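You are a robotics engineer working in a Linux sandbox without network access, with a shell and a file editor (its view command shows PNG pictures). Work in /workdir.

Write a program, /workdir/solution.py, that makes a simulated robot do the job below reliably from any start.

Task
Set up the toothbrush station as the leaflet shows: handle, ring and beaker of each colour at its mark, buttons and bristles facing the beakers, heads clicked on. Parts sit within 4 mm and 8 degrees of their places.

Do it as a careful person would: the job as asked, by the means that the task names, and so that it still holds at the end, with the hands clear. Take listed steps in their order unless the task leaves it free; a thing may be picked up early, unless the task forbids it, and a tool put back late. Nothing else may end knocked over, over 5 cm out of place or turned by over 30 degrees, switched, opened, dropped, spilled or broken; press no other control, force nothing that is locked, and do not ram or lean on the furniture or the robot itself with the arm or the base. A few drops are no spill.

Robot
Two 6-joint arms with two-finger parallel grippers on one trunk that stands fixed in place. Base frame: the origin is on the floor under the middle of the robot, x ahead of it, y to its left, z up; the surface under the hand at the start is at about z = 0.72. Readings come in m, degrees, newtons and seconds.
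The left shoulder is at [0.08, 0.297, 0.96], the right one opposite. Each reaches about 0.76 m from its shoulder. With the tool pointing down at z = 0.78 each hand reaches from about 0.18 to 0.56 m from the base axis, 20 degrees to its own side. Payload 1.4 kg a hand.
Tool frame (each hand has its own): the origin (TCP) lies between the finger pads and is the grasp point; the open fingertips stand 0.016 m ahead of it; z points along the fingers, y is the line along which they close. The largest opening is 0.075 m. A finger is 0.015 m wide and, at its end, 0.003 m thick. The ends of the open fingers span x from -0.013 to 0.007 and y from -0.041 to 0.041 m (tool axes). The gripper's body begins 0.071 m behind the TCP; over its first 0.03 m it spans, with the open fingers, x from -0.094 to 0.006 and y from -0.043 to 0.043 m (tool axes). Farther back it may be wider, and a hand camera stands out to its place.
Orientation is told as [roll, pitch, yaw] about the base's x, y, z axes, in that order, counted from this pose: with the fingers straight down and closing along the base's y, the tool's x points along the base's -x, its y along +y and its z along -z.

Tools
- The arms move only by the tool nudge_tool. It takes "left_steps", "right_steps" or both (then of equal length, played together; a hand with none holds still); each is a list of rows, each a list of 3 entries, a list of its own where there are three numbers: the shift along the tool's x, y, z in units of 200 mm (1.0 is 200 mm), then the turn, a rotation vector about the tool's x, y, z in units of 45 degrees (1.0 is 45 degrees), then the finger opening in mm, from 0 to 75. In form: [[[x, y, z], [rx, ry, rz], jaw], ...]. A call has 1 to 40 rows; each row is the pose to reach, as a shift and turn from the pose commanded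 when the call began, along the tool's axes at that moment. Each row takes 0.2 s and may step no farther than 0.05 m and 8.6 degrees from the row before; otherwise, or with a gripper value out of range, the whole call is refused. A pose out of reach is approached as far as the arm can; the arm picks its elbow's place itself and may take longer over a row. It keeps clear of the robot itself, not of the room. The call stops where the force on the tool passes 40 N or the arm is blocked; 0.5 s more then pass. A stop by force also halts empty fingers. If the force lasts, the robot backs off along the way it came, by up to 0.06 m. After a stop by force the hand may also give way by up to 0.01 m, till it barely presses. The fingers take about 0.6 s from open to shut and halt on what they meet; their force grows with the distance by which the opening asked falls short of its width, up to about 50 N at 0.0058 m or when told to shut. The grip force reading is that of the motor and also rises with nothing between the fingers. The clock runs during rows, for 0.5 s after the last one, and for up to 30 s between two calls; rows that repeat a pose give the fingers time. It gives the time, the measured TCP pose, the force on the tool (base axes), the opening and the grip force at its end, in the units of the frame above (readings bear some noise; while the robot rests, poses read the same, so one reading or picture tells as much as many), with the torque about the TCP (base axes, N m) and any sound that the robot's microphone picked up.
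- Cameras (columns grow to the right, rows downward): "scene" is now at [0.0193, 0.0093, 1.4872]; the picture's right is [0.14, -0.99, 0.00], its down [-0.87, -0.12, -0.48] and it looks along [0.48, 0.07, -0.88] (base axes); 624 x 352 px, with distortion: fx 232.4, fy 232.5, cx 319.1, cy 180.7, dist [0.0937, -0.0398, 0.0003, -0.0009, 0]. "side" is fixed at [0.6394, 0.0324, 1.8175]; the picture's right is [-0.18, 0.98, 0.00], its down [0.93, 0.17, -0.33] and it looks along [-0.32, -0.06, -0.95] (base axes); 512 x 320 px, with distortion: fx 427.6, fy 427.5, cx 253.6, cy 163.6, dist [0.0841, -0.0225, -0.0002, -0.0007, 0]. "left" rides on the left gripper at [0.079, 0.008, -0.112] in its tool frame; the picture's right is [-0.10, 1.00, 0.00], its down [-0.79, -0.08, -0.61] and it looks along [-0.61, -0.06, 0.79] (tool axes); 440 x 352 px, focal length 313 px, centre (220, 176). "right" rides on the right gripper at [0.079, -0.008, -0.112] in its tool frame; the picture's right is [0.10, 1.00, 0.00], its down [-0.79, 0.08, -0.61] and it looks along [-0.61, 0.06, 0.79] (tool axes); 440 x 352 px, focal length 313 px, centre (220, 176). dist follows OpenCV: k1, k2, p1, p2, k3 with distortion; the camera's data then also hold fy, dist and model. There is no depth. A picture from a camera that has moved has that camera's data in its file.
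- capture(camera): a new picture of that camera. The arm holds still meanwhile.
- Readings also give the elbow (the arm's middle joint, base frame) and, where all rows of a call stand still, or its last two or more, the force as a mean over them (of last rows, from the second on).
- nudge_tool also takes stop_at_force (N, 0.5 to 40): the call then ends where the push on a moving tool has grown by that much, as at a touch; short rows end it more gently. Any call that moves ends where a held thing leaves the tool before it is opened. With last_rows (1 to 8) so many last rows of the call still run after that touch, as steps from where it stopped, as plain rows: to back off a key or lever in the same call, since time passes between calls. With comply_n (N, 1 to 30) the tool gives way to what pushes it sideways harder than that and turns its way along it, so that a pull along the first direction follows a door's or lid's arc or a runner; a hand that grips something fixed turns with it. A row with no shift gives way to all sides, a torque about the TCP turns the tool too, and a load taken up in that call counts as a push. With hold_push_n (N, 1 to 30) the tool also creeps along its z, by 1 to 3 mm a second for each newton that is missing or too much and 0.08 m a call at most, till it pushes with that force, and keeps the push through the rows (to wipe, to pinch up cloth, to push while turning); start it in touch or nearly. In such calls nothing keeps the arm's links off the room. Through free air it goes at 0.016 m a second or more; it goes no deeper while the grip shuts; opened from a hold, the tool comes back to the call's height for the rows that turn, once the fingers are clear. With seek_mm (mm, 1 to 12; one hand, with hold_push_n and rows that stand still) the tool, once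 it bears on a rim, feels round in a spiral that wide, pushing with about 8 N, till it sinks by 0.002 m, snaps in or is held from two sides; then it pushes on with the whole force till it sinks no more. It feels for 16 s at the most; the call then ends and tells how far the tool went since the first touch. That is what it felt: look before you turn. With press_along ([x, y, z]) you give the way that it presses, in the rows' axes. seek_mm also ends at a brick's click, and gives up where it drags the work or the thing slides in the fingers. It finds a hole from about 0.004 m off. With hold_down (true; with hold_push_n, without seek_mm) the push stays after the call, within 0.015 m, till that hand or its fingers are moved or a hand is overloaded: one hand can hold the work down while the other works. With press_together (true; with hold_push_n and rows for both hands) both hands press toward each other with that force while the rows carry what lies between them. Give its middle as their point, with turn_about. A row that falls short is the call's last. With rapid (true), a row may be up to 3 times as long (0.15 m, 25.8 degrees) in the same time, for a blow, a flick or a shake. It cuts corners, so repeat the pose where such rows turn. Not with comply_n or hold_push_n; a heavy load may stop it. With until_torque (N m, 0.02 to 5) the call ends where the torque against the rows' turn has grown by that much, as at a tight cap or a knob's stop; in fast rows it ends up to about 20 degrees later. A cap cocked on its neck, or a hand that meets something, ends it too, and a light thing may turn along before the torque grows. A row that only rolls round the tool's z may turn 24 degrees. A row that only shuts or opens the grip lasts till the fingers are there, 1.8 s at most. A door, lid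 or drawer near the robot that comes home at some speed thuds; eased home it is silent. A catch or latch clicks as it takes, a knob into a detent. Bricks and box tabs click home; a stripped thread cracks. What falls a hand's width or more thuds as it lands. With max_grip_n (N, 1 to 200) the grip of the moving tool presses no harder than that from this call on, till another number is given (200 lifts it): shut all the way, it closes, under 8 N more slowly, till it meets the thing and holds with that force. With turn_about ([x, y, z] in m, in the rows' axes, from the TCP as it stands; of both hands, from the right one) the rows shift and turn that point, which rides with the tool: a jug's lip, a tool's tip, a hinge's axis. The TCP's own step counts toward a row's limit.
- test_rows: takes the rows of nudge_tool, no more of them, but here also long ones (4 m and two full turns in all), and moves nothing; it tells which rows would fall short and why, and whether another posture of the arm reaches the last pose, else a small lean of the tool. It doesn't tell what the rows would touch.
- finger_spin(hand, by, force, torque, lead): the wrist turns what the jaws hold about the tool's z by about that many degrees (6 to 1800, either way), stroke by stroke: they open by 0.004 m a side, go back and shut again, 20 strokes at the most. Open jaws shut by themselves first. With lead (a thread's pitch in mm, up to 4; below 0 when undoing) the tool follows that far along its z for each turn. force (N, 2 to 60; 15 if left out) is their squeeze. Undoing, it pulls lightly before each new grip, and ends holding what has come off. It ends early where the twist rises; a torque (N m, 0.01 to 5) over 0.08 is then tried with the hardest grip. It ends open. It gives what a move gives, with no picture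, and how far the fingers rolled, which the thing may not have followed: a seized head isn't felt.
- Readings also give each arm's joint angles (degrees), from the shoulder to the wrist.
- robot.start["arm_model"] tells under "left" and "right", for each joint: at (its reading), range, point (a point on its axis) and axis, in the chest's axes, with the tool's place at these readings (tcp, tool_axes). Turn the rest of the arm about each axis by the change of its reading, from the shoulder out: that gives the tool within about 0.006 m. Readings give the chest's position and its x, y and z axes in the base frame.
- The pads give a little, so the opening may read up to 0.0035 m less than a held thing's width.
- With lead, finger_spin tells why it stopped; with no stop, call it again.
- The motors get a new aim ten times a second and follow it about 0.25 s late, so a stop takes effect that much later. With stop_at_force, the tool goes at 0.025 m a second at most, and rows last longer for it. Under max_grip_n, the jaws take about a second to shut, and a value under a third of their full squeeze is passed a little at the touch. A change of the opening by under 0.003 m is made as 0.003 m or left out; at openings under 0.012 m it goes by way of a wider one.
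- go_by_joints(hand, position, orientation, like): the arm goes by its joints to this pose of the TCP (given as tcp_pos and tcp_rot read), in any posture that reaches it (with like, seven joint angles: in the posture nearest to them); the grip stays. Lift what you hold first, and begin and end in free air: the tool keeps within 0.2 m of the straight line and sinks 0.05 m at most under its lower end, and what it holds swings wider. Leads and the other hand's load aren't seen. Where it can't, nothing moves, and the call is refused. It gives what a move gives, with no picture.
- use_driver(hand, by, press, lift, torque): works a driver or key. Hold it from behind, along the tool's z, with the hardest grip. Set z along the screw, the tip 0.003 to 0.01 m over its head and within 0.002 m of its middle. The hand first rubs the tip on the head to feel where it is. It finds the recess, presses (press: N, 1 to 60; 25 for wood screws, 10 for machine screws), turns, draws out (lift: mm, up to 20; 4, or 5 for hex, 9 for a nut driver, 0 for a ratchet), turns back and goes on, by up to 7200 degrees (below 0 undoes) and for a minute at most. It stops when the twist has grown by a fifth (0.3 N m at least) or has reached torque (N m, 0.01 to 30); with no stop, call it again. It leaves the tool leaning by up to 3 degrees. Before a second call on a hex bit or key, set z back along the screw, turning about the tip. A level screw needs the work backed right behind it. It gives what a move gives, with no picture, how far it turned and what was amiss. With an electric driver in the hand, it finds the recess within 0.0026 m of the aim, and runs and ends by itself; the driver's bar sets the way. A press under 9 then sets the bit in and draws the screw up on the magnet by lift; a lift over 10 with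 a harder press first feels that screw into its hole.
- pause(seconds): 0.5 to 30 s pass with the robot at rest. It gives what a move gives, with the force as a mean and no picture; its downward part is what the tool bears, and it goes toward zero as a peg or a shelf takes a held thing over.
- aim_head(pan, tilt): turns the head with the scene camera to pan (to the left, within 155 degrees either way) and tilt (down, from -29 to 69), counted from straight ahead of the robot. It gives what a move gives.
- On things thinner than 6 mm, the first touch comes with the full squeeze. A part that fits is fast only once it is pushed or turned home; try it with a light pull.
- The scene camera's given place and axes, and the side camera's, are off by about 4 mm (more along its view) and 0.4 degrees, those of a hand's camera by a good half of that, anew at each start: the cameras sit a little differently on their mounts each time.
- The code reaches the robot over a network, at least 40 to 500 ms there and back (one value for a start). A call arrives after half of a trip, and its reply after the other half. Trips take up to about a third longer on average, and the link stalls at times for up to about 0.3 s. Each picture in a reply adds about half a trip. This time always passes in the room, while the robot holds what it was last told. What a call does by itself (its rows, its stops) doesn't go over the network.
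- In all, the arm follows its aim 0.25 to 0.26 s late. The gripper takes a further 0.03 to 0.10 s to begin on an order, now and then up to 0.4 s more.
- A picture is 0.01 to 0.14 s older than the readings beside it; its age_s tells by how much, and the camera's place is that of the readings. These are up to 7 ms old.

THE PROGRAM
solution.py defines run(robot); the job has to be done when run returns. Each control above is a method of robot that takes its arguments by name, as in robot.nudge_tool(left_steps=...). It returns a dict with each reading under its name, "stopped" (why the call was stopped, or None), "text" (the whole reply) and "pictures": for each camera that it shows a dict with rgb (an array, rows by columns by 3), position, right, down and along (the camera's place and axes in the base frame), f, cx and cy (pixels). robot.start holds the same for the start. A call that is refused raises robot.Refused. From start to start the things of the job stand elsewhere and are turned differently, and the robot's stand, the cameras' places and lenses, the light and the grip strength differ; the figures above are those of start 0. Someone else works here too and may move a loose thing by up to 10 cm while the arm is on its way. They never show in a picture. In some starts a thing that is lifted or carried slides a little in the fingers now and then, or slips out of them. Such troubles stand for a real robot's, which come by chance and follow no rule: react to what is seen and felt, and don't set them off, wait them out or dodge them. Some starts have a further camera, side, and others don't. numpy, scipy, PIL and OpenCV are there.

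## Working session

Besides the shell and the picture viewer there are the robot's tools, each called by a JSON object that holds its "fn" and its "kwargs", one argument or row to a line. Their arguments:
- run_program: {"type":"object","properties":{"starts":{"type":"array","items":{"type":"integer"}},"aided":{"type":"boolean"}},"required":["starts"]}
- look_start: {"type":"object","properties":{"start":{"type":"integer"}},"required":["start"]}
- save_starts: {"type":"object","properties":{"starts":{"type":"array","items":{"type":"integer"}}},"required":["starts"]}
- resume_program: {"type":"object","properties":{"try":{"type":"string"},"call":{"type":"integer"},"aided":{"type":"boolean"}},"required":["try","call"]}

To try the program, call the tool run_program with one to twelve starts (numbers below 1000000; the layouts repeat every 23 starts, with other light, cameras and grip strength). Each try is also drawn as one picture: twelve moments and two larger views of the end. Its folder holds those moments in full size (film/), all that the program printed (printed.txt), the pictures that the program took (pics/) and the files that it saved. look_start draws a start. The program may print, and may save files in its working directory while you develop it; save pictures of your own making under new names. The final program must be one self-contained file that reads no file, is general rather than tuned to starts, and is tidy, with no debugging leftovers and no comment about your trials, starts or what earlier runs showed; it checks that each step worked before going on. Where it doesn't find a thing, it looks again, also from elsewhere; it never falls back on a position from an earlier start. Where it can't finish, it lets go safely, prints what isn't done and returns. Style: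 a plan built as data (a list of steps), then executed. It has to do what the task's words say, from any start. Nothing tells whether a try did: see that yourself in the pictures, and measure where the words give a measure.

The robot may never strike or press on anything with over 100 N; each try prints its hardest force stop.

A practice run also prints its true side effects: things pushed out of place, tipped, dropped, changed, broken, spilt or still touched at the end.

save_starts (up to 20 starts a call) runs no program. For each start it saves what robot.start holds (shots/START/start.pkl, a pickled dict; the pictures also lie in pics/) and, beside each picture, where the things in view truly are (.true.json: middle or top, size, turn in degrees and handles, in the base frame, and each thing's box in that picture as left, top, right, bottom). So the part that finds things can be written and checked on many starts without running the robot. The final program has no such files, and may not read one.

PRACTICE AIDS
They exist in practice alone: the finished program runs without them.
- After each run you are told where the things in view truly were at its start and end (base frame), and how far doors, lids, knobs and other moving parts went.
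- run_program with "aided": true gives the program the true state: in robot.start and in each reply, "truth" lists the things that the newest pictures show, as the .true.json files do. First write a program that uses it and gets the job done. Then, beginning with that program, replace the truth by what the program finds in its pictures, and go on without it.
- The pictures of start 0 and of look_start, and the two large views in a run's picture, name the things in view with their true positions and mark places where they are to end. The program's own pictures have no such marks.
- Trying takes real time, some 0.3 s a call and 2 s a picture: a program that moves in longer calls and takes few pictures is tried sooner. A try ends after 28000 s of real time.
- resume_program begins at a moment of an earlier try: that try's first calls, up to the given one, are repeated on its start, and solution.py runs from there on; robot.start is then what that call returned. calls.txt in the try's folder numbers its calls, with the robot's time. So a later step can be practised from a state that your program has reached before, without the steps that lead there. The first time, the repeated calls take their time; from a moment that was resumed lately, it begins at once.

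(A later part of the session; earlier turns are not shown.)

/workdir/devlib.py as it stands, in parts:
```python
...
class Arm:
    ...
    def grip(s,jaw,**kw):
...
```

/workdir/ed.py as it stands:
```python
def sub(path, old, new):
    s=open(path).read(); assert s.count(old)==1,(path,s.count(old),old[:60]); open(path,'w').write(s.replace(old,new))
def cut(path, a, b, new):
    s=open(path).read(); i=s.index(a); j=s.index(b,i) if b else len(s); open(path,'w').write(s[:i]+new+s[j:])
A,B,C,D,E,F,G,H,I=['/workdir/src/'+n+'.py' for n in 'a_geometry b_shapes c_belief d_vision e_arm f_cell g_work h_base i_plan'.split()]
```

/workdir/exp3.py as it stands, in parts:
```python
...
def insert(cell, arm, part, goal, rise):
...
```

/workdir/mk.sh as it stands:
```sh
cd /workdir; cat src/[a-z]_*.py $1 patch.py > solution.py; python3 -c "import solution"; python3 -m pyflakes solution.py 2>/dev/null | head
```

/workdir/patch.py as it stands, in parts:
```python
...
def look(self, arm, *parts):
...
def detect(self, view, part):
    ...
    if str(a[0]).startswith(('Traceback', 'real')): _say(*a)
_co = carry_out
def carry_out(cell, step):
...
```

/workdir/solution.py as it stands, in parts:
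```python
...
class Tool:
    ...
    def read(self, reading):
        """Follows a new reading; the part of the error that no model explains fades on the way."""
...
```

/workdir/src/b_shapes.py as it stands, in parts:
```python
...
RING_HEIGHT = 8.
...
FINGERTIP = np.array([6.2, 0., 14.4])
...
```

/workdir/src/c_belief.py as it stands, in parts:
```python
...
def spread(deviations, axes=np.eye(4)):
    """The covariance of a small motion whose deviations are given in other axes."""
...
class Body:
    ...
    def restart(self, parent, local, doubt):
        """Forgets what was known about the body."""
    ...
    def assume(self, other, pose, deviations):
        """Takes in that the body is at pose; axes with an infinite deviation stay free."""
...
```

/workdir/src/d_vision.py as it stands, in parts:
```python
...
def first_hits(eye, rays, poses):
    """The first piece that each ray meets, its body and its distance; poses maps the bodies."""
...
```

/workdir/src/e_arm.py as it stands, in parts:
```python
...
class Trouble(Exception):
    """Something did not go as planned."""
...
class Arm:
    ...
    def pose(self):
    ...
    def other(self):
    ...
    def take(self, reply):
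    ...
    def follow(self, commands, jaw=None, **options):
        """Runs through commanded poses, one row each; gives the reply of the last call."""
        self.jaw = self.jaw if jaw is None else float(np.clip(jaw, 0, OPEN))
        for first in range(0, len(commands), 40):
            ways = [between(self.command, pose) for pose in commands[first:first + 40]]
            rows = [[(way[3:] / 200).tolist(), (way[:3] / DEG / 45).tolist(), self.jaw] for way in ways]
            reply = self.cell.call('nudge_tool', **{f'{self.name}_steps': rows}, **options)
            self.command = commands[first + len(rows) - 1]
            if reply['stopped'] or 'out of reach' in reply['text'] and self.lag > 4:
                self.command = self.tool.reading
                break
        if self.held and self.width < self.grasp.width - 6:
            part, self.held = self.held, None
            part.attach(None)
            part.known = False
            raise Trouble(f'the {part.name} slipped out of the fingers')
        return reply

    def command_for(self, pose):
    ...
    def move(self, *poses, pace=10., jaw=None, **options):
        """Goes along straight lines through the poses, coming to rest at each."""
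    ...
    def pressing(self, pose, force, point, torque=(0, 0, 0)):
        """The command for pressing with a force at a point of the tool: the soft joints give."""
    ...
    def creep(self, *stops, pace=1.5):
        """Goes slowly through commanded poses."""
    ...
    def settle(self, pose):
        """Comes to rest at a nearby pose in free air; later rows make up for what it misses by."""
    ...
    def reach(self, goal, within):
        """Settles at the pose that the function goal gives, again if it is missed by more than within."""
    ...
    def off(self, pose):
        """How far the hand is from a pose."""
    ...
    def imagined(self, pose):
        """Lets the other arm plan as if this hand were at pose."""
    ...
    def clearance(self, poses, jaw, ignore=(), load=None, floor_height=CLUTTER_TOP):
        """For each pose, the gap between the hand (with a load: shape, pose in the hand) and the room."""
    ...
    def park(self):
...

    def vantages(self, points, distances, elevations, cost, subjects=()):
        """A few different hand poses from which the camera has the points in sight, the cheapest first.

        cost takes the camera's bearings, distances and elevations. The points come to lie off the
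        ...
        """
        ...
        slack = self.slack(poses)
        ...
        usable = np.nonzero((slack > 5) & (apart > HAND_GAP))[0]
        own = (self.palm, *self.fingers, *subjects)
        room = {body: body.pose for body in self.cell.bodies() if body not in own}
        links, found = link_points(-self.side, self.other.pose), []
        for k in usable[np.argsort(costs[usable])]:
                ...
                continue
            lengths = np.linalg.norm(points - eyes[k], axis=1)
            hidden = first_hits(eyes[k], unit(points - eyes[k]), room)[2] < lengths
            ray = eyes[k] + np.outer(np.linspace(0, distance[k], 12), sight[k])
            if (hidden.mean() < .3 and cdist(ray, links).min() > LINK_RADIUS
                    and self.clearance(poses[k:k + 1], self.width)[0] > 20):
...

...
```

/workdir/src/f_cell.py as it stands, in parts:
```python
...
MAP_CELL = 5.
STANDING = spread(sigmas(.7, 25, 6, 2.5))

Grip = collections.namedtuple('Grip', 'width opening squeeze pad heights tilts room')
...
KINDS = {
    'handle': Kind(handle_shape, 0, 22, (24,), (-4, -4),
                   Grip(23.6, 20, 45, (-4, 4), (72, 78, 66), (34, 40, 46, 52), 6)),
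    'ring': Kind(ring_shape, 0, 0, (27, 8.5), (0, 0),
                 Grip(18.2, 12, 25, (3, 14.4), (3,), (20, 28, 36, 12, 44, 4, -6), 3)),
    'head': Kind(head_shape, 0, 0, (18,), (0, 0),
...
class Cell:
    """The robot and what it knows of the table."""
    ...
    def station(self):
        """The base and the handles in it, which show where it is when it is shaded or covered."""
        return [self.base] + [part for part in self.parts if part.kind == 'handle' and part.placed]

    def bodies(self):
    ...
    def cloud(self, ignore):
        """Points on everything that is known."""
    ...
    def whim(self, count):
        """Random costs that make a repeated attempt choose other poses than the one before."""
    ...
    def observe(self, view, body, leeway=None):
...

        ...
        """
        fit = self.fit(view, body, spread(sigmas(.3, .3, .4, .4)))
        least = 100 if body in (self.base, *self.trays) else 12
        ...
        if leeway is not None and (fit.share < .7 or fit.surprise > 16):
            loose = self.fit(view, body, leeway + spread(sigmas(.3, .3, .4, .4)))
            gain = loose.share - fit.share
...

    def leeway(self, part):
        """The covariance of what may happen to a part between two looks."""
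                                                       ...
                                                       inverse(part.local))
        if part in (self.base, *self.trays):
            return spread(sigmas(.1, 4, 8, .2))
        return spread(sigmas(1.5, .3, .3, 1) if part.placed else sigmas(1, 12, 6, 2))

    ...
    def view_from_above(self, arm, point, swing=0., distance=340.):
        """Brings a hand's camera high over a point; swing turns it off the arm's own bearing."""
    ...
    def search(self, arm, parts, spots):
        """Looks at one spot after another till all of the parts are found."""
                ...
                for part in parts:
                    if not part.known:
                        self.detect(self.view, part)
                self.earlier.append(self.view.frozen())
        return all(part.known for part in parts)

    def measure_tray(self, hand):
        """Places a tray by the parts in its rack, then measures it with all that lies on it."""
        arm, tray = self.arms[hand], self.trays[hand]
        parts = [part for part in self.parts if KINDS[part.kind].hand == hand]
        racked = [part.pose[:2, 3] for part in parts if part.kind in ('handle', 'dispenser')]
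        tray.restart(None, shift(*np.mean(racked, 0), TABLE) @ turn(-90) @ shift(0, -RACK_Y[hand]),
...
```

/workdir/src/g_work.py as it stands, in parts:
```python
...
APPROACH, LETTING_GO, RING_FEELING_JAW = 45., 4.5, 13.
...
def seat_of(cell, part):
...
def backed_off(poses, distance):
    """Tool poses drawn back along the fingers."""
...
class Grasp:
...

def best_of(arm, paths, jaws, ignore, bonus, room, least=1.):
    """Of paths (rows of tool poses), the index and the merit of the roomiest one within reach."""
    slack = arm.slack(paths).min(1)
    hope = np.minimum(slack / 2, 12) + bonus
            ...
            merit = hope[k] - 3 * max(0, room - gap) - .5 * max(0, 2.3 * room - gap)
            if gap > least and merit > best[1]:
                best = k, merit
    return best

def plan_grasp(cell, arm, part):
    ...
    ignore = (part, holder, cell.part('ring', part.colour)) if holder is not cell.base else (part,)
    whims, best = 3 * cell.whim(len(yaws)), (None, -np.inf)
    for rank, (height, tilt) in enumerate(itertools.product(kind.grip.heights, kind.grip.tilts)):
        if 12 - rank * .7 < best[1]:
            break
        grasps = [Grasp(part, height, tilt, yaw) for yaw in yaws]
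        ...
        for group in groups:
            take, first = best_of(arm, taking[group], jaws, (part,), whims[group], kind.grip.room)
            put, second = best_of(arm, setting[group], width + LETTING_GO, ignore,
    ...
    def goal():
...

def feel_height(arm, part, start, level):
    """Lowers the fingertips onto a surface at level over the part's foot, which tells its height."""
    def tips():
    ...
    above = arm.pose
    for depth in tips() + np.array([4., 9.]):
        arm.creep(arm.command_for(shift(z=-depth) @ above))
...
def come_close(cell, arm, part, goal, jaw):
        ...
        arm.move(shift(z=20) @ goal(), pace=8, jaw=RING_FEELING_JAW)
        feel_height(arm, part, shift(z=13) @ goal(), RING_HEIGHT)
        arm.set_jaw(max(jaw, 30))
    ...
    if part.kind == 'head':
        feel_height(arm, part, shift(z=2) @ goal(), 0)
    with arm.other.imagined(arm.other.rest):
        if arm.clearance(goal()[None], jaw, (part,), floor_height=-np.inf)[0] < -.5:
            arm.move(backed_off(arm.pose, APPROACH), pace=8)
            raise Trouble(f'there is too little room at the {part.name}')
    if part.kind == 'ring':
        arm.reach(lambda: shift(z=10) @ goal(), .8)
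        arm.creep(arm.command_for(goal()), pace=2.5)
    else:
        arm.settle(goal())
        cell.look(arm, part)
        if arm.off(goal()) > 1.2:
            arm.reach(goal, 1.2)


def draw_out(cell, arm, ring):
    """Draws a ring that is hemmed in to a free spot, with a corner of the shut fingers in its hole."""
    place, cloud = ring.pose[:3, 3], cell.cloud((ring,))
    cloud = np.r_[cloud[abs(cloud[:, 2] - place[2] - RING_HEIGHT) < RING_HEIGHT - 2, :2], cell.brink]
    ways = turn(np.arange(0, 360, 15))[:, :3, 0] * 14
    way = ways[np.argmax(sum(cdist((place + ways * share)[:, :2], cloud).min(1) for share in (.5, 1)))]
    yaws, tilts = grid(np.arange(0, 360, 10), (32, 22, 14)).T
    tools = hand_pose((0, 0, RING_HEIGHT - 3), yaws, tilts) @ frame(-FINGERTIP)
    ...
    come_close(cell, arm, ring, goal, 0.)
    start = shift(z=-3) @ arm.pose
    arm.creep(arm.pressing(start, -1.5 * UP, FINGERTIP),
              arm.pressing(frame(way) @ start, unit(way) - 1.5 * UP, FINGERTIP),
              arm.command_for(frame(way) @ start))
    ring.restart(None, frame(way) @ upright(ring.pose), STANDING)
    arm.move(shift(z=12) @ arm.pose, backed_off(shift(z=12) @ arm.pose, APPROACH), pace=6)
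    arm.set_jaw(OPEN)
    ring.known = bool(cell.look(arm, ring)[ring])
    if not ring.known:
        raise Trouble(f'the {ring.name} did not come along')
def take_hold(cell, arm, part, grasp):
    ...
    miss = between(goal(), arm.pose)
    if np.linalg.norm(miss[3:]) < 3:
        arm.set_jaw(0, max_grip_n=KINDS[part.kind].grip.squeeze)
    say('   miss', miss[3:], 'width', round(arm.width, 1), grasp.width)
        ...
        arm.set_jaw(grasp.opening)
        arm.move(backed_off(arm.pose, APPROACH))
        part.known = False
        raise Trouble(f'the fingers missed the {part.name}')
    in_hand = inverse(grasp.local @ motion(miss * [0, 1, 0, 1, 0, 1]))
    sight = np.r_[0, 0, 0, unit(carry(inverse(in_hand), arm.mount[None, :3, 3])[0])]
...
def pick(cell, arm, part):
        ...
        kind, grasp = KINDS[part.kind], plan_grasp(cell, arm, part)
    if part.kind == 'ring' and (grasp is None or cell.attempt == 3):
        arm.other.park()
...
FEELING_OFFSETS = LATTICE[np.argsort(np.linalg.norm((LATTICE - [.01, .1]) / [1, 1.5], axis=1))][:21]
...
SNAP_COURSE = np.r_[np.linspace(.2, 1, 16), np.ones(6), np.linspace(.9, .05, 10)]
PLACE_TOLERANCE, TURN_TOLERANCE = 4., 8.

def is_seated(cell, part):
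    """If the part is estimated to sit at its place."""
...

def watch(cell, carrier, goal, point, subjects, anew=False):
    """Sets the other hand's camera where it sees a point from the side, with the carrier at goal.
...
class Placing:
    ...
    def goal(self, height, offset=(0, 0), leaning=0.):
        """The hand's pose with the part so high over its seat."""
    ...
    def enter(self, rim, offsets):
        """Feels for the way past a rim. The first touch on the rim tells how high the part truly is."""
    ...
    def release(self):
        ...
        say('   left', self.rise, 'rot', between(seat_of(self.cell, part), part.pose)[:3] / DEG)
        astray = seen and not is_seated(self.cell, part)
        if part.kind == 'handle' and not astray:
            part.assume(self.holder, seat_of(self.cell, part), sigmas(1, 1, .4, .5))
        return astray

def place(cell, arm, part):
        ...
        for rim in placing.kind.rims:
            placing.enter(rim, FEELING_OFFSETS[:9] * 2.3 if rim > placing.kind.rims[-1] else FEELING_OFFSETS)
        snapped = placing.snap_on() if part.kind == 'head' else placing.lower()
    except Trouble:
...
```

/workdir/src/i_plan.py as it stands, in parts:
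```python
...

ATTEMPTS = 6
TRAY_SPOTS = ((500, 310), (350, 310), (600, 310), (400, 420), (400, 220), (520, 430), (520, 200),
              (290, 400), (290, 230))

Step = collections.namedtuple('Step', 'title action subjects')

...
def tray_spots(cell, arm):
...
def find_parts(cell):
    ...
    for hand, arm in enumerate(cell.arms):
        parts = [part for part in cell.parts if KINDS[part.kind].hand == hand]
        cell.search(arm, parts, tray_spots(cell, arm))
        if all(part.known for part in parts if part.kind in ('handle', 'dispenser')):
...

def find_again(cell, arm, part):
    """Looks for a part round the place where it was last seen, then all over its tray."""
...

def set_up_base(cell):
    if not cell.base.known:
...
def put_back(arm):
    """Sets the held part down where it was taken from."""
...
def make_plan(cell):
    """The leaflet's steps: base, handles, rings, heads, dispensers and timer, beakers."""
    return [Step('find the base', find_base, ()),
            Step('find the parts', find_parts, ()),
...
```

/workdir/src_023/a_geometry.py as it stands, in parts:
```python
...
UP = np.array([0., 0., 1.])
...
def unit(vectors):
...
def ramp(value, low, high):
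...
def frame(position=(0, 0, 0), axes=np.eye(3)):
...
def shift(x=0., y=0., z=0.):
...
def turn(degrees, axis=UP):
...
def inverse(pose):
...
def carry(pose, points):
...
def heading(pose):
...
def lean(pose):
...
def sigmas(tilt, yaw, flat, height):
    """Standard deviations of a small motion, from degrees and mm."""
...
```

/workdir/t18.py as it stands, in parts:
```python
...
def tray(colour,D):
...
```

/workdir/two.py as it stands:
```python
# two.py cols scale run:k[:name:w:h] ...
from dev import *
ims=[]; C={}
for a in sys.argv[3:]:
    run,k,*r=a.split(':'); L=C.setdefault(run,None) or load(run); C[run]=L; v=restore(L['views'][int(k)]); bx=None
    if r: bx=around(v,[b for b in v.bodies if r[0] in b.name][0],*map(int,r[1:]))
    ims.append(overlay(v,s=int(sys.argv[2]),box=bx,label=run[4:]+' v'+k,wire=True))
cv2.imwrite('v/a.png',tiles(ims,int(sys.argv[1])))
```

```bash
cd /workdir && rm -f v/a.png; python two.py 4 2 027_start18:94:"green ring":110:90 027_start18:95:"green ring":110:90 027_start18:96:"green ring":110:90 027_start18:107:"green ring":110:90; python calls.py 027_start18 300 307 L | cut -c1-200; python heads.py 027 | cut -c1-220 | head -14
```

```text
301  l [249.7 319.1 760.2] cmd-[ 0.5 -0.1 -0.4] [-0.2, -31.9, 78.3] w0.0 F[1.2, -1.4, -0.3]  
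302  l [249.1 318.4 756.9] cmd-[ 0.9 -0.2 -0.2] [-0.1, -31.8, 78.2] w0.0 F[0.5, 0.5, 1.1]  
303  l [249.  318.2 747. ] cmd-[ 0.8  0.1 -0.3] [-0.2, -31.8, 78.1] w0.0 F[0.0, 1.0, -2.1]  
304  l [250.4 319.6 744.5] cmd-[13.7 -1.6 -0.9] [3.0, -31.6, 75.8] w0.0 F[-2.0, -1.5, 5.4]  
305  l [245.4 297.1 794.1] cmd-[ 2.5 -1.9  0.8] [3.2, -31.7, 75.8] w0.0 F[-0.4, 0.9, -0.4]  
306  l [246.4 295.8 795.1] cmd-[ 1.5 -0.6 -0.2] [2.8, -31.5, 76.1] w74.5 F[-0.3, -0.1, 0.4]  
0 b0 g 36,130 f 1.4 1st 1.1,5.1,19.5 t -2,-0.3,-1.5 n 11 -1.3,2.3 > -1.1,2.4,12 d 0,0.7,4.3 p 
0 b1 g  f  1st 0.3,4.8,19.2 t -0.2,0.3,-0.7 n 3 -0.7,1.1 > -1.6,1.4,10.4 d 0,0.5,4.7 p 
0 b2 g  f  1st 1.5,5.2,19.4 t -0.1,0.2,-0.7 n 10 1.3,2.3 > 1.1,4,14.1 d -1,-0.1,2.4 p 
0 b3 g  f  1st 1,5.1,18.8 t -0.1,0.1,-0.5 n 8 0,2.3 > -0.4,2.7,12.5 d -1.1,0.9,3.8 p 
0 b4 g  f  1st 1,4.6,18.5 t -0.1,0.1,-0.4 n 8 0,2.3 > -0.7,3.3,13.2 d -0.6,1.4,4.5 p 
0 b5 g  f  1st 1.6,4.6,18.2 t -0.1,0.1,-0.3 n 11 -1.3,2.3 > -1.7,3.5,14.1 d -0.3,1.4,5.3 p 
0 p0 g 36,120 f 1.4 1st 2.1,5.2,19.5 t -0.2,0.4,-0.8 n 9 0,-2.3 > 0.1,-1.2,13.5 d 1.8,3.1,12.2 p 16,-0.3,-0.3,-0.5
0 g0 g 36,120 f 1.6 1st 0.5,3.2,19.1 t -0.1,0.3,-0.7 n 4 0.7,-1.1 > 0.7,-0.5,13.4 d 1.7,3.6,11.9 p 16,-0.5,-0.7,-0.4
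0 y0 g 36,100 f 2.1 1st 1.9,3.7,19.1 t -0.1,0.4,-0.6 n 4 0.7,-1.1 > 0.5,-0.5,12.9 d 2.4,3.9,11.6 p 16,-2,-0.6,-1.1
11 b0 g 28,90 f 1.7 1st 0.4,0.7,12.4 t  n 1 0,0 > 0.4,0.7,12.4 d 1,4.9,10.9 p 16,-0.5,-0.7,-1.2
11 p0 g 36,130 f 1.5 1st 0.6,1.2,11.8 t  n 1 0,0 > 0.6,1.2,11.8 d 1.6,3.6,10.8 p 26,-1.9,2.2,-1.1
11 g0 g 36,90 f 1.3 1st 2.4,4.6,19.4 t -0,0.4,-0.7 n 5 -0.7,-1.1 > 0.6,0.9,13.5 d 2,2.7,12.6 p 21,0,1.7,0.4
11 y0 g 36,70 f 1.9 1st -0.3,0.3,12.9 t  n 1 0,0 > -0.3,0.3,12.9 d 2.8,3.7,11.2 p 16,-0.9,-0.2,-1.2
13 b0 g 36,90 f 1.4 1st 1.4,6.2,20.2 t 0,0.8,-1.1 n 4 0.7,-1.1 > 0.8,1.1,13.9 d 1.2,4,12.2 p 26,-1.6,0.1,0.2
```

View /workdir/v/a.png

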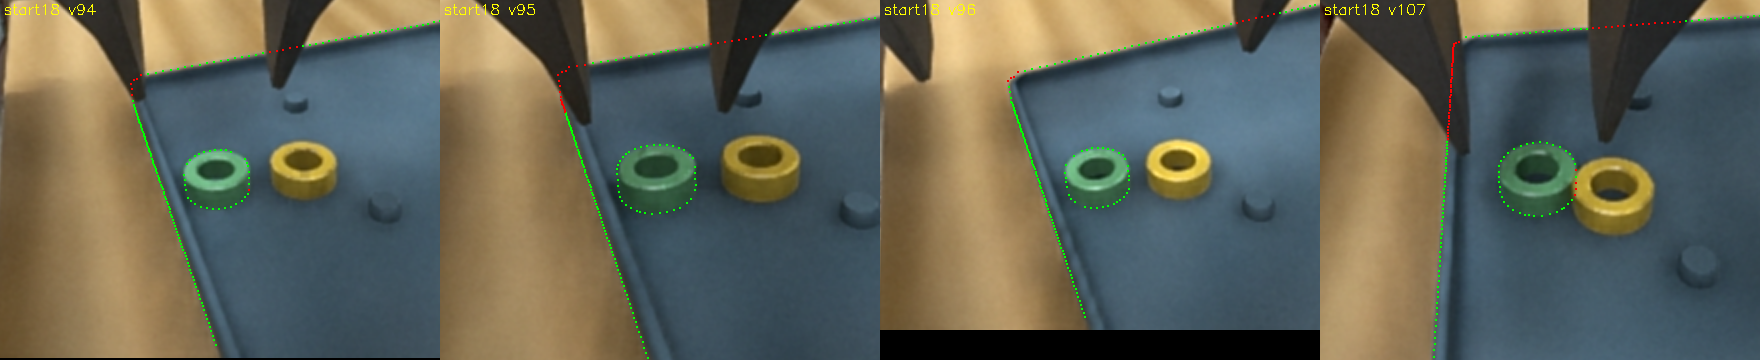

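```bash
cd /workdir && cp -r src src_027b && cat > e1.py <<'EOF'
from ed import *
# -- arms: shared line-of-sight helper
sub(E, '''    def vantages(self, points,''', '''    def hidden(self, pose, points, subjects):
        """The share of the points that things other than the subjects hide, with the hand at pose."""
        eye, own = (pose @ self.mount)[:3, 3], (self.palm, *self.fingers, *subjects)
        room = {body: body.pose for body in self.cell.bodies() if body not in own}
        return np.mean(first_hits(eye, unit(points - eye), room)[2] < np.linalg.norm(points - eye, axis=1))

    def vantages(self, points,''')
sub(E, '''        own = (self.palm, *self.fingers, *subjects)
        room = {body: body.pose for body in self.cell.bodies() if body not in own}
        links, found''', '''        links, found''')
sub(E, '''            lengths = np.linalg.norm(points - eyes[k], axis=1)
            hidden = first_hits(eyes[k], unit(points - eyes[k]), room)[2] < lengths
''', '')
sub(E, "if (hidden.mean() < .3 and", "if (self.hidden(poses[k], points, subjects) < .3 and")

# -- cell
sub(F, "STANDING = spread(sigmas(.7, 25, 6, 2.5))\n", "STANDING, SLIGHT = spread(sigmas(.7, 25, 6, 2.5)), spread(sigmas(.3, .3, .4, .4))\n")
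sub(F, "fit = self.fit(view, body, spread(sigmas(.3, .3, .4, .4)))", "fit = self.fit(view, body, SLIGHT)")
sub(F, "leeway + spread(sigmas(.3, .3, .4, .4)))", "leeway + SLIGHT)")
sub(F, '''        """The base and the handles in it, which show where it is when it is shaded or covered."""
        return [self.base] + [part for part in self.parts if part.kind == 'handle' and part.placed]
''', '''        """The base, with the handles and beakers that show where it is when it is shaded or covered."""
        return [self.base] + [part for part in self.parts if part.kind in ('handle', 'beaker') and part.placed]

    def waiting(self, arm):
        """The parts that this hand has still to set in."""
        return [part for part in self.parts if self.arms[KINDS[part.kind].hand] is arm and not part.placed]
''')
sub(F, '''        if part in (self.base, *self.trays):
            return''', '''        if part is self.base and len(self.station()) > 1:
            return spread(sigmas(.1, .5, 1.2, .2))
        if part in (self.base, *self.trays):
            return''')
sub(F, '''    def leeway(self, part):''', '''    def is_gone(self, view, part):
        """If a picture shows the place of a part without it."""
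        fit = self.fit(view, part, SLIGHT)
        return fit.count >= 12 and (fit.share < .55 or fit.surprise > 40)

    def leeway(self, part):''')
sub(F, '''        arm, tray = self.arms[hand], self.trays[hand]
        parts = [part for part in self.parts if KINDS[part.kind].hand == hand]
''', '''        arm, tray = self.arms[hand], self.trays[hand]
        parts = self.waiting(arm)
''')

# -- picking
sub(G, '''def best_of(arm, paths, jaws, ignore, bonus, room, least=1.):
    """Of paths (rows of tool poses), the index and the merit of the roomiest one within reach."""
''', '''def best_of(arm, paths, jaws, ignore, bonus, room, least=1., in_sight=None):
    """Of paths (rows of tool poses), the index and the merit of the roomiest one within reach.

    The points in_sight should show to the hand's camera where the path begins.
    """
''')
sub(G, '''            if gap > least and merit > best[1]:
''', '''            if in_sight is not None and gap > least:
                merit -= 10 * ramp(arm.hidden(paths[k][0], in_sight, ignore), .15, .6)
            if gap > least and merit > best[1]:
''')
sub(G, '''    whims, best = 3 * cell.whim(len(yaws)), (None, -np.inf)
''', '''    whims, best = 3 * cell.whim(len(yaws)), (None, -np.inf)
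    showing = carry(start, part.shape.cloud[part.shape.cloud[:, 2] > part.sunk])
    showing = showing[::len(showing) // 40 + 1]
''')
sub(G, "whims[group], kind.grip.room)", "whims[group], kind.grip.room,\n                                  in_sight=showing)")
sub(G, '''def feel_height(arm, part, start, level):
    """Lowers the fingertips onto a surface at level over the part's foot, which tells its height."""''',
'''def withdraw(arm, reason):
    """Draws the open hand back from a part that it cannot take."""
    arm.move(backed_off(arm.pose, APPROACH), pace=8)
    raise Trouble(reason)


def feel_height(arm, part, start, level, depths):
    """Lowers the fingertips onto a surface at level over the part's foot, which tells its height."""''')
sub(G, "tips() + np.array([4., 9.]):", "tips() + np.array(depths):")
sub(G, "shift(z=13) @ goal(), RING_HEIGHT)", "shift(z=13) @ goal(), RING_HEIGHT, (4.5,))")
sub(G, "shift(z=2) @ goal(), 0)", "shift(z=2) @ goal(), 0, (4, 9))")
cut(G, "    with arm.other.imagined(arm.other.rest):\n        if arm.clearance(goal()[None]", "def draw_out", '''    with arm.other.imagined(arm.other.rest):
        gap = arm.clearance(goal()[None], jaw, (part,), floor_height=-np.inf)[0]
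    if gap < -.5:
        withdraw(arm, f'there is too little room at the {part.name}')
    if part.kind == 'ring':
        arm.reach(lambda: shift(z=10) @ goal(), .8)
        arm.creep(arm.command_for(goal()), pace=2.5)
        if arm.off(goal()) > 2.5:
            arm.creep(arm.command_for(shift(z=-2.5) @ goal()))
        return
    arm.settle(goal())
    before = goal()
    cell.look(arm, part)
    if np.linalg.norm((goal() - before)[:3, 3]) > 6:
        part.known = False
        withdraw(arm, f'the {part.name} is not between the fingers')
    if arm.off(goal()) > 1.2:
        arm.reach(goal, 1.2)


''')
cut(G, "    start = shift(z=-3) @ arm.pose\n", "    ring.restart(", '''    start = shift(z=-3) @ arm.pose
    arm.creep(arm.command_for(start))
    for force in (1, 3, 6):
        arm.creep(arm.pressing(frame(way) @ start, force * unit(way), FINGERTIP))
        say('   drawn', (arm.pose - start)[:3, 3], arm.force)
        if (arm.pose - start)[:3, 3] @ unit(way) > 10:
            break
    arm.creep(arm.command_for(arm.pose), pace=4)
''')
sub(G, '''    if np.linalg.norm(miss[3:]) < 3:
''', '''    if np.linalg.norm((arm.pose - goal())[:3, 3] / (3, 3, 5)) < 1:
''')
sub(G, '''        arm.move(backed_off(arm.pose, APPROACH))
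        part.known = False
        raise Trouble(f'the fingers missed the {part.name}')
''', '''        part.known = False
        withdraw(arm, f'the fingers missed the {part.name}')
''')

# -- placing
cut(G, "PLACE_TOLERANCE, TURN", "def watch(", '''

def is_astray(cell, part):
    """If a part that was felt to go home is seen farther from its seat than a picture can err."""
    offset = inverse(seat_of(cell, part)) @ part.pose
    return (np.linalg.norm(offset[:3, 3]) > 8 or lean(offset) > 8 or part.kind == 'beaker' and offset[2, 3] > 4
            or part.has_front and abs(heading(offset)) > 15)


''')
sub(G, '''        astray = seen and not is_seated(self.cell, part)
        if part.kind == 'handle' and not astray:
            part.assume(self.holder, seat_of(self.cell, part), sigmas(1, 1, .4, .5))
''', '''        astray = seen and is_astray(self.cell, part)
        if self.holder is self.cell.base and not astray:
            part.assume(self.holder, seat_of(self.cell, part) @ turn(0 if part.has_front else heading(part.local)),
                        sigmas(1, 1, 1.2 if part.kind == 'beaker' else .4, .5))
''')
sub(G, '''            placing.enter(rim, FEELING_OFFSETS[:9] * 2.3 if rim > placing.kind.rims[-1] else FEELING_OFFSETS)
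''', '''            roomy = rim > placing.kind.rims[-1] or part.kind == 'beaker'
            placing.enter(rim, FEELING_OFFSETS[:9] * 2.3 if roomy else FEELING_OFFSETS)
''')

# -- plan
sub(I, "namedtuple('Step', 'title action subjects')", "namedtuple('Step', 'stage title action subjects')")
sub(I, "ATTEMPTS = 6\n", "ATTEMPTS = 7\nSTAGES = dict(handle='handles', ring='rings', head='heads', dispenser='extras', timer='extras', beaker='beakers')\n")
sub(I, "        parts = [part for part in cell.parts if KINDS[part.kind].hand == hand]\n", "        parts = cell.waiting(arm)\n")
cut(I, "def find_again", "def set_up_base", '''def find_again(cell, arm, part, place):
    """Looks for a part round the place where it was last seen, then all over its tray."""
    spots = [place[:2] + offset for offset in ((0, 0), (-70, 0), (70, 0))]
    arm.other.park()
    return cell.search(arm, [part], spots + tray_spots(cell, arm))


def take_stock(cell, arm):
    """Looks over the parts that wait for a hand, and finds those that have been moved meanwhile."""
    parts = [part for part in cell.waiting(arm) if part.known]
    places = np.array([part.pose[:3, 3] for part in parts])
    if not parts or not cell.view_from_above(arm, (places.min(0) + places.max(0)) / 2 + 30 * UP):
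        return
    cell.look(arm, cell.trays[cell.arms.index(arm)])
    view = cell.view
    gone = {part: part.pose for part in parts if cell.is_gone(view, part)}
    for part in gone:
        say('   gone', part.name, part.pose[:3, 3])
        part.known = False
    view.bodies, view.maps = cell.bodies(), {}
    for part in [part for part in gone if not cell.detect(view, part)]:
        if not find_again(cell, arm, part, gone[part][:3, 3]):
            part.restart(None, gone[part], STANDING)
            part.known = True


''')
sub(I, '''        if not part.known:
            find_again(cell, arm, part)
''', '''        if not part.known and not find_again(cell, arm, part, part.pose[:3, 3]):
            raise Trouble(f'the {part.name} is not to be seen')
        take_stock(cell, arm)
''')
cut(I, "    return [Step('find the base'", None, '''    return [Step('search', 'find the base', find_base, ()),
            Step('survey', 'find the parts', find_parts, ()),
            Step('base', 'turn the base to the front', set_up_base, ()),
            *(Step(STAGES[part.kind], f'set in the {part.name}', install, (part,)) for part in cell.parts),
            Step('end', 'clear the hands', clear_hands, ())]


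def carry_out(cell, steps):
    """Does the steps of one stage. A step that fails is tried again, each time a little differently;
    if its part can't be taken, the others go first, since they may be in its way.
    """
    queue = collections.deque((step, 0) for step in steps)
    while queue:
        step, cell.attempt = queue.popleft()
        say('==', step.title, cell.attempt, f'{cell.time:.0f}s')
        try:
            step.action(cell, *step.subjects)
        except (Trouble, cell.robot.Refused) as trouble:
            say('!', step.title, str(trouble), f'#{cell.robot.n}')
            loaded = [arm for arm in cell.arms if arm.held]
            if cell.attempt + 1 < ATTEMPTS:
                queue.insert(len(queue) if cell.attempt == 2 and not loaded else 0, (step, cell.attempt + 1))
                continue
            print(f'Not done: {step.title} ({trouble})')
            for arm in loaded:
                with contextlib.suppress(Trouble, cell.robot.Refused):
                    put_back(arm)


def run(robot):
    cell = Cell(robot)
    for _, steps in itertools.groupby(make_plan(cell), lambda step: step.stage):
        carry_out(cell, steps)
''')
sub(G, "(grasp is None or cell.attempt == 3)", "(grasp is None or cell.attempt == 4)")
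p='/workdir/patch.py'
cut(p, "_co = carry_out", None, '''_say2 = say
def say(*a):
    if a[0] == '==': NOTE[0] = a[1]
    _say2(*a)
''')
EOF
python e1.py && sed -n 1,172p src/a_geometry.py | grep -n "def \|import" ; cat t35.py | head -50
```

```text
10:import collections
11:import contextlib
12:import copy
13:import itertools
15:import cv2
16:import numpy as np
17:from scipy.ndimage import median_filter
18:from scipy.spatial import ConvexHull
19:from scipy.spatial.distance import cdist
20:from scipy.spatial.transform import Rotation
29:def unit(vectors):
33:def dot(a, b):
37:def wrap(degrees):
41:def ramp(value, low, high):
45:def grid(*ranges):
50:def frame(position=(0, 0, 0), axes=np.eye(3)):
57:def shift(x=0., y=0., z=0.):
61:def rotation(vectors):
67:def turn(degrees, axis=UP):
71:def motion(small):
75:def inverse(pose):
80:def between(start, end):
86:def carry(pose, points):
90:def adjoint(pose):
96:def heading(pose):
100:def lean(pose):
104:def upright(pose):
108:def sigmas(tilt, yaw, flat, height):
123:def hand_pose(position, yaw, tilt):
128:def solve_arm(side, tool):
156:def joint_slack(side, tool):
162:def gravity_torques(tool, points, axes):
from sim import *
dev.Placing.lower=lambda s: s.arm.creep(s.command(0))
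dev.Placing.snap_on=lambda s: s.arm.creep(s.command(0)) or True
_tr=Arm.travel
def tr(s,goal,jaw=None):
    try: _tr(s,goal,jaw)
    except Trouble:
        print('    from',s.pose[:3,3],round(heading(s.pose@FINGERS_DOWN)),'to',goal[:3,3],round(heading(goal@FINGERS_DOWN)),'slack',s.slack(np.array([s.pose,goal])),'gaps',s.clearance(np.array([s.pose,goal]),s.width),'lack',s.route(goal,s.width)[1],'other',s.other.pose[:3,3]); raise
Arm.travel=tr
_w=dev.watch; ANG=[]
def w(cell,car,goal,point,sub):
    o=_w(cell,car,goal,point,sub); d=point-o.camera.pose[:3,3]
    if sub[0].kind in('ring','head'): ANG.append('%s%s:%s'%(sub[0].colour[0],sub[0].kind[0],'none' if o is car else '%d/%d'%(wrap(np.degrees(np.arctan2(d[1],d[0]))-heading(goal@FINGERS_DOWN)),np.linalg.norm(d))))
    return o
dev.watch=w
for k in map(int,sys.argv[1:]):
    c,R=make(k); t0=time.process_time()
    for a in c.arms: a.park()
    r=base_route(c); b=r[-1] if len(r) else c.base.pose; c.base.local=b
    for part in c.parts:
        arm=c.arms[KINDS[part.kind].hand]
        try: pick(c,arm,part); place(c,arm,part)
        except Trouble as e:
            print('  !',k,part.name,e); arm.held=None; arm.jaw=75
        part.restart(holder_of(c,part)[0],holder_of(c,part)[1],spread(sigmas(1,1,1,1))); part.placed=True
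    print(k,b[:2,3],*ANG,'cpu %.0f'%(time.process_time()-t0),flush=True); ANG.clear()
```

```bash
cd /workdir && sed -i 's/^def w(cell,car,goal,point,sub):/def w(cell,car,goal,point,sub,anew=False):/; s/o=_w(cell,car,goal,point,sub); d/o=_w(cell,car,goal,point,sub,anew); d/' t35.py && (timeout 500 python t35.py 13 21 2>&1 | grep -v "^   \(vant\|grasp\|above\|peck\|left\|miss\|felt\|lifted\|pull\|touch\)" | cut -c1-220 | tail -8 & timeout 500 python t35.py 20 18 2>&1 | grep -v "^   \(vant\|grasp\|above\|peck\|left\|miss\|felt\|lifted\|pull\|touch\)"| cut -c1-220 | tail -8; wait); cat sim.py | head -50
```

```text
13 [450.   0.] br:73/281 pr:72/281 gr:70/312 yr:67/312 bh:72/312 ph:72/312 gh:72/312 yh:72/312 cpu 68
21 [450.   0.] br:73/281 pr:72/281 gr:69/312 yr:70/312 bh:72/312 ph:72/312 gh:72/312 yh:72/312 cpu 70
20 [466.  10.] br:70/281 pr:70/281 gr:75/281 yr:79/281 bh:71/312 ph:71/312 gh:71/312 yh:71/312 cpu 70
18 [380. -50.] br:-73/281 pr:69/281 gr:67/312 yr:78/281 bh:71/312 ph:69/312 gh:71/281 yh:73/312 cpu 76
# offline kinematic run of the planners on the saved layouts
from dev import *
import dev, traceback
LAY=pickle.load(open('layouts.pkl','rb'))
VERB=[False]; CUR=[0]
def say(*a):
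    if VERB[0]: print(*a)
    pass
dev.say=say
class Fake:
    def __init__(s,k):
        s.start=pickle.load(open(f'shots/{k}/start.pkl','rb')); s.rep={x:v for x,v in s.start.items() if x!='pictures'}; s.t=0; s.pics=0; s.grip={}; s.trace=[]
    def nudge_tool(s,**a):
        for n in('left','right'):
            if n+'_steps' not in a: continue
            arm=[x for x in s.cell.arms if x.name==n][0]; P0=arm.reading_in(s.rep); last=P0
            for r in a[n+'_steps']:
                P=P0@motion(np.r_[np.array(r[1])*45*DEG,np.array(r[0])*200]); w=between(last,P); last=P
                assert np.linalg.norm(w[3:])<50 and np.linalg.norm(w[:3])<8.6*DEG,('row too long',w)
            s.t+=.2*len(a[n+'_steps'])+.8
            s.rep[n+'_tcp_pos']=P[:3,3]/1000; s.rep[n+'_tcp_rot']=Rotation.from_matrix((P@FINGERS_DOWN)[:3,:3]).as_euler('xyz',degrees=True)
            s.rep[n+'_width']=(r[2] if r[2]>0 else s.grip.get(n,0))/1000
        return dict(s.rep,stopped=None,text='snap',time_s=s.t)
def make(k,base=None):
    R=Fake(k); c=Cell(R); R.cell=c; CUR[0]=R; T=LAY[k]
    for p in [c.base]+c.parts:
        t=[t for n,t in T.items() if p.kind in n and p.colour in n]
        if p.kind=='head':
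            h=c.part('handle',p.colour); p.local=frame((hx-92,y0+222+62*BRUSH_COLOURS.index(p.colour),725))@turn(-90)
        else: t=t[0]; p.local=frame([t['centre'][0]*1e3,t['centre'][1]*1e3,t['foot_top_z'][0]*1e3])@turn(t['yaw'])
        p.known=True
        if p.name=='yellow handle':
            hs=[c.part('handle',x).pose[:3,3] for x in BRUSH_COLOURS]; hx=np.median([h[0] for h in hs]); y0=round((np.mean([h[1] for h in hs])-315)/50)*50
    for h,t in enumerate(c.trays): t.local=frame((hx-90,y0+315*(1-2*h),720))@turn(-90); t.known=True
    if base is not None: c.base.local=frame((*base[:2],720))@turn(base[2])
    X,Y=np.meshgrid(*c.map_axes,indexing='ij'); c.hx,c.y0=hx,y0
    bare=np.uint8((X>hx-265)&~((abs(Y-y0)>178)&(abs(Y-y0)<456)&(X>hx-237)&(X<hx+62))&~((abs(Y-y0+50)<215)&(X>hx+85+(160+y0-Y)*.16))&(X<hx+330))
    loc=carry(inverse(c.base.pose),np.c_[X.ravel(),Y.ravel(),X.ravel()*0+720]); bare|=(abs(loc[:,:2])<BASE_HALF+8).all(1).reshape(X.shape)
    bare|=X<hx-260
    c.room=MAP_CELL*(cv2.distanceTransform(bare,cv2.DIST_L2,5)-cv2.distanceTransform(1-bare,cv2.DIST_L2,5))
    far=(bare*X).max(0); c.wall=np.array([(x+10,y,z) for x,y in zip(far[::2],c.map_axes[1][::2]) for z in TABLE+np.arange(0,300,15) if x>500])
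    c.brink=np.c_[c.map_axes[1]*0+hx-275,c.map_axes[1]]
    def look(arm,*parts): R.pics+=1; return {p:True for p in (c.base,*parts)}
    c.look=look; c.observe=lambda *a:True; c.view=None
    return c,R
_pg=dev.plan_grasp
def pg(cell,arm,part):
    g=_pg(cell,arm,part)
    if g is None: cell.robot.trace.append('NOGRASP'); return g
    cell.robot.grip[arm.name]=g.width; cell.robot.trace.append(f'{part.colour[:1]}{part.kind[:4]} t{g.tilt} y{g.yaw:.0f}>{g.yaw+g.twist:.0f}'); return g
```

```bash
cd /workdir && sh mk.sh && python -c "import ast;ast.parse(open('solution.py').read())"
```

```text
(no output)
```

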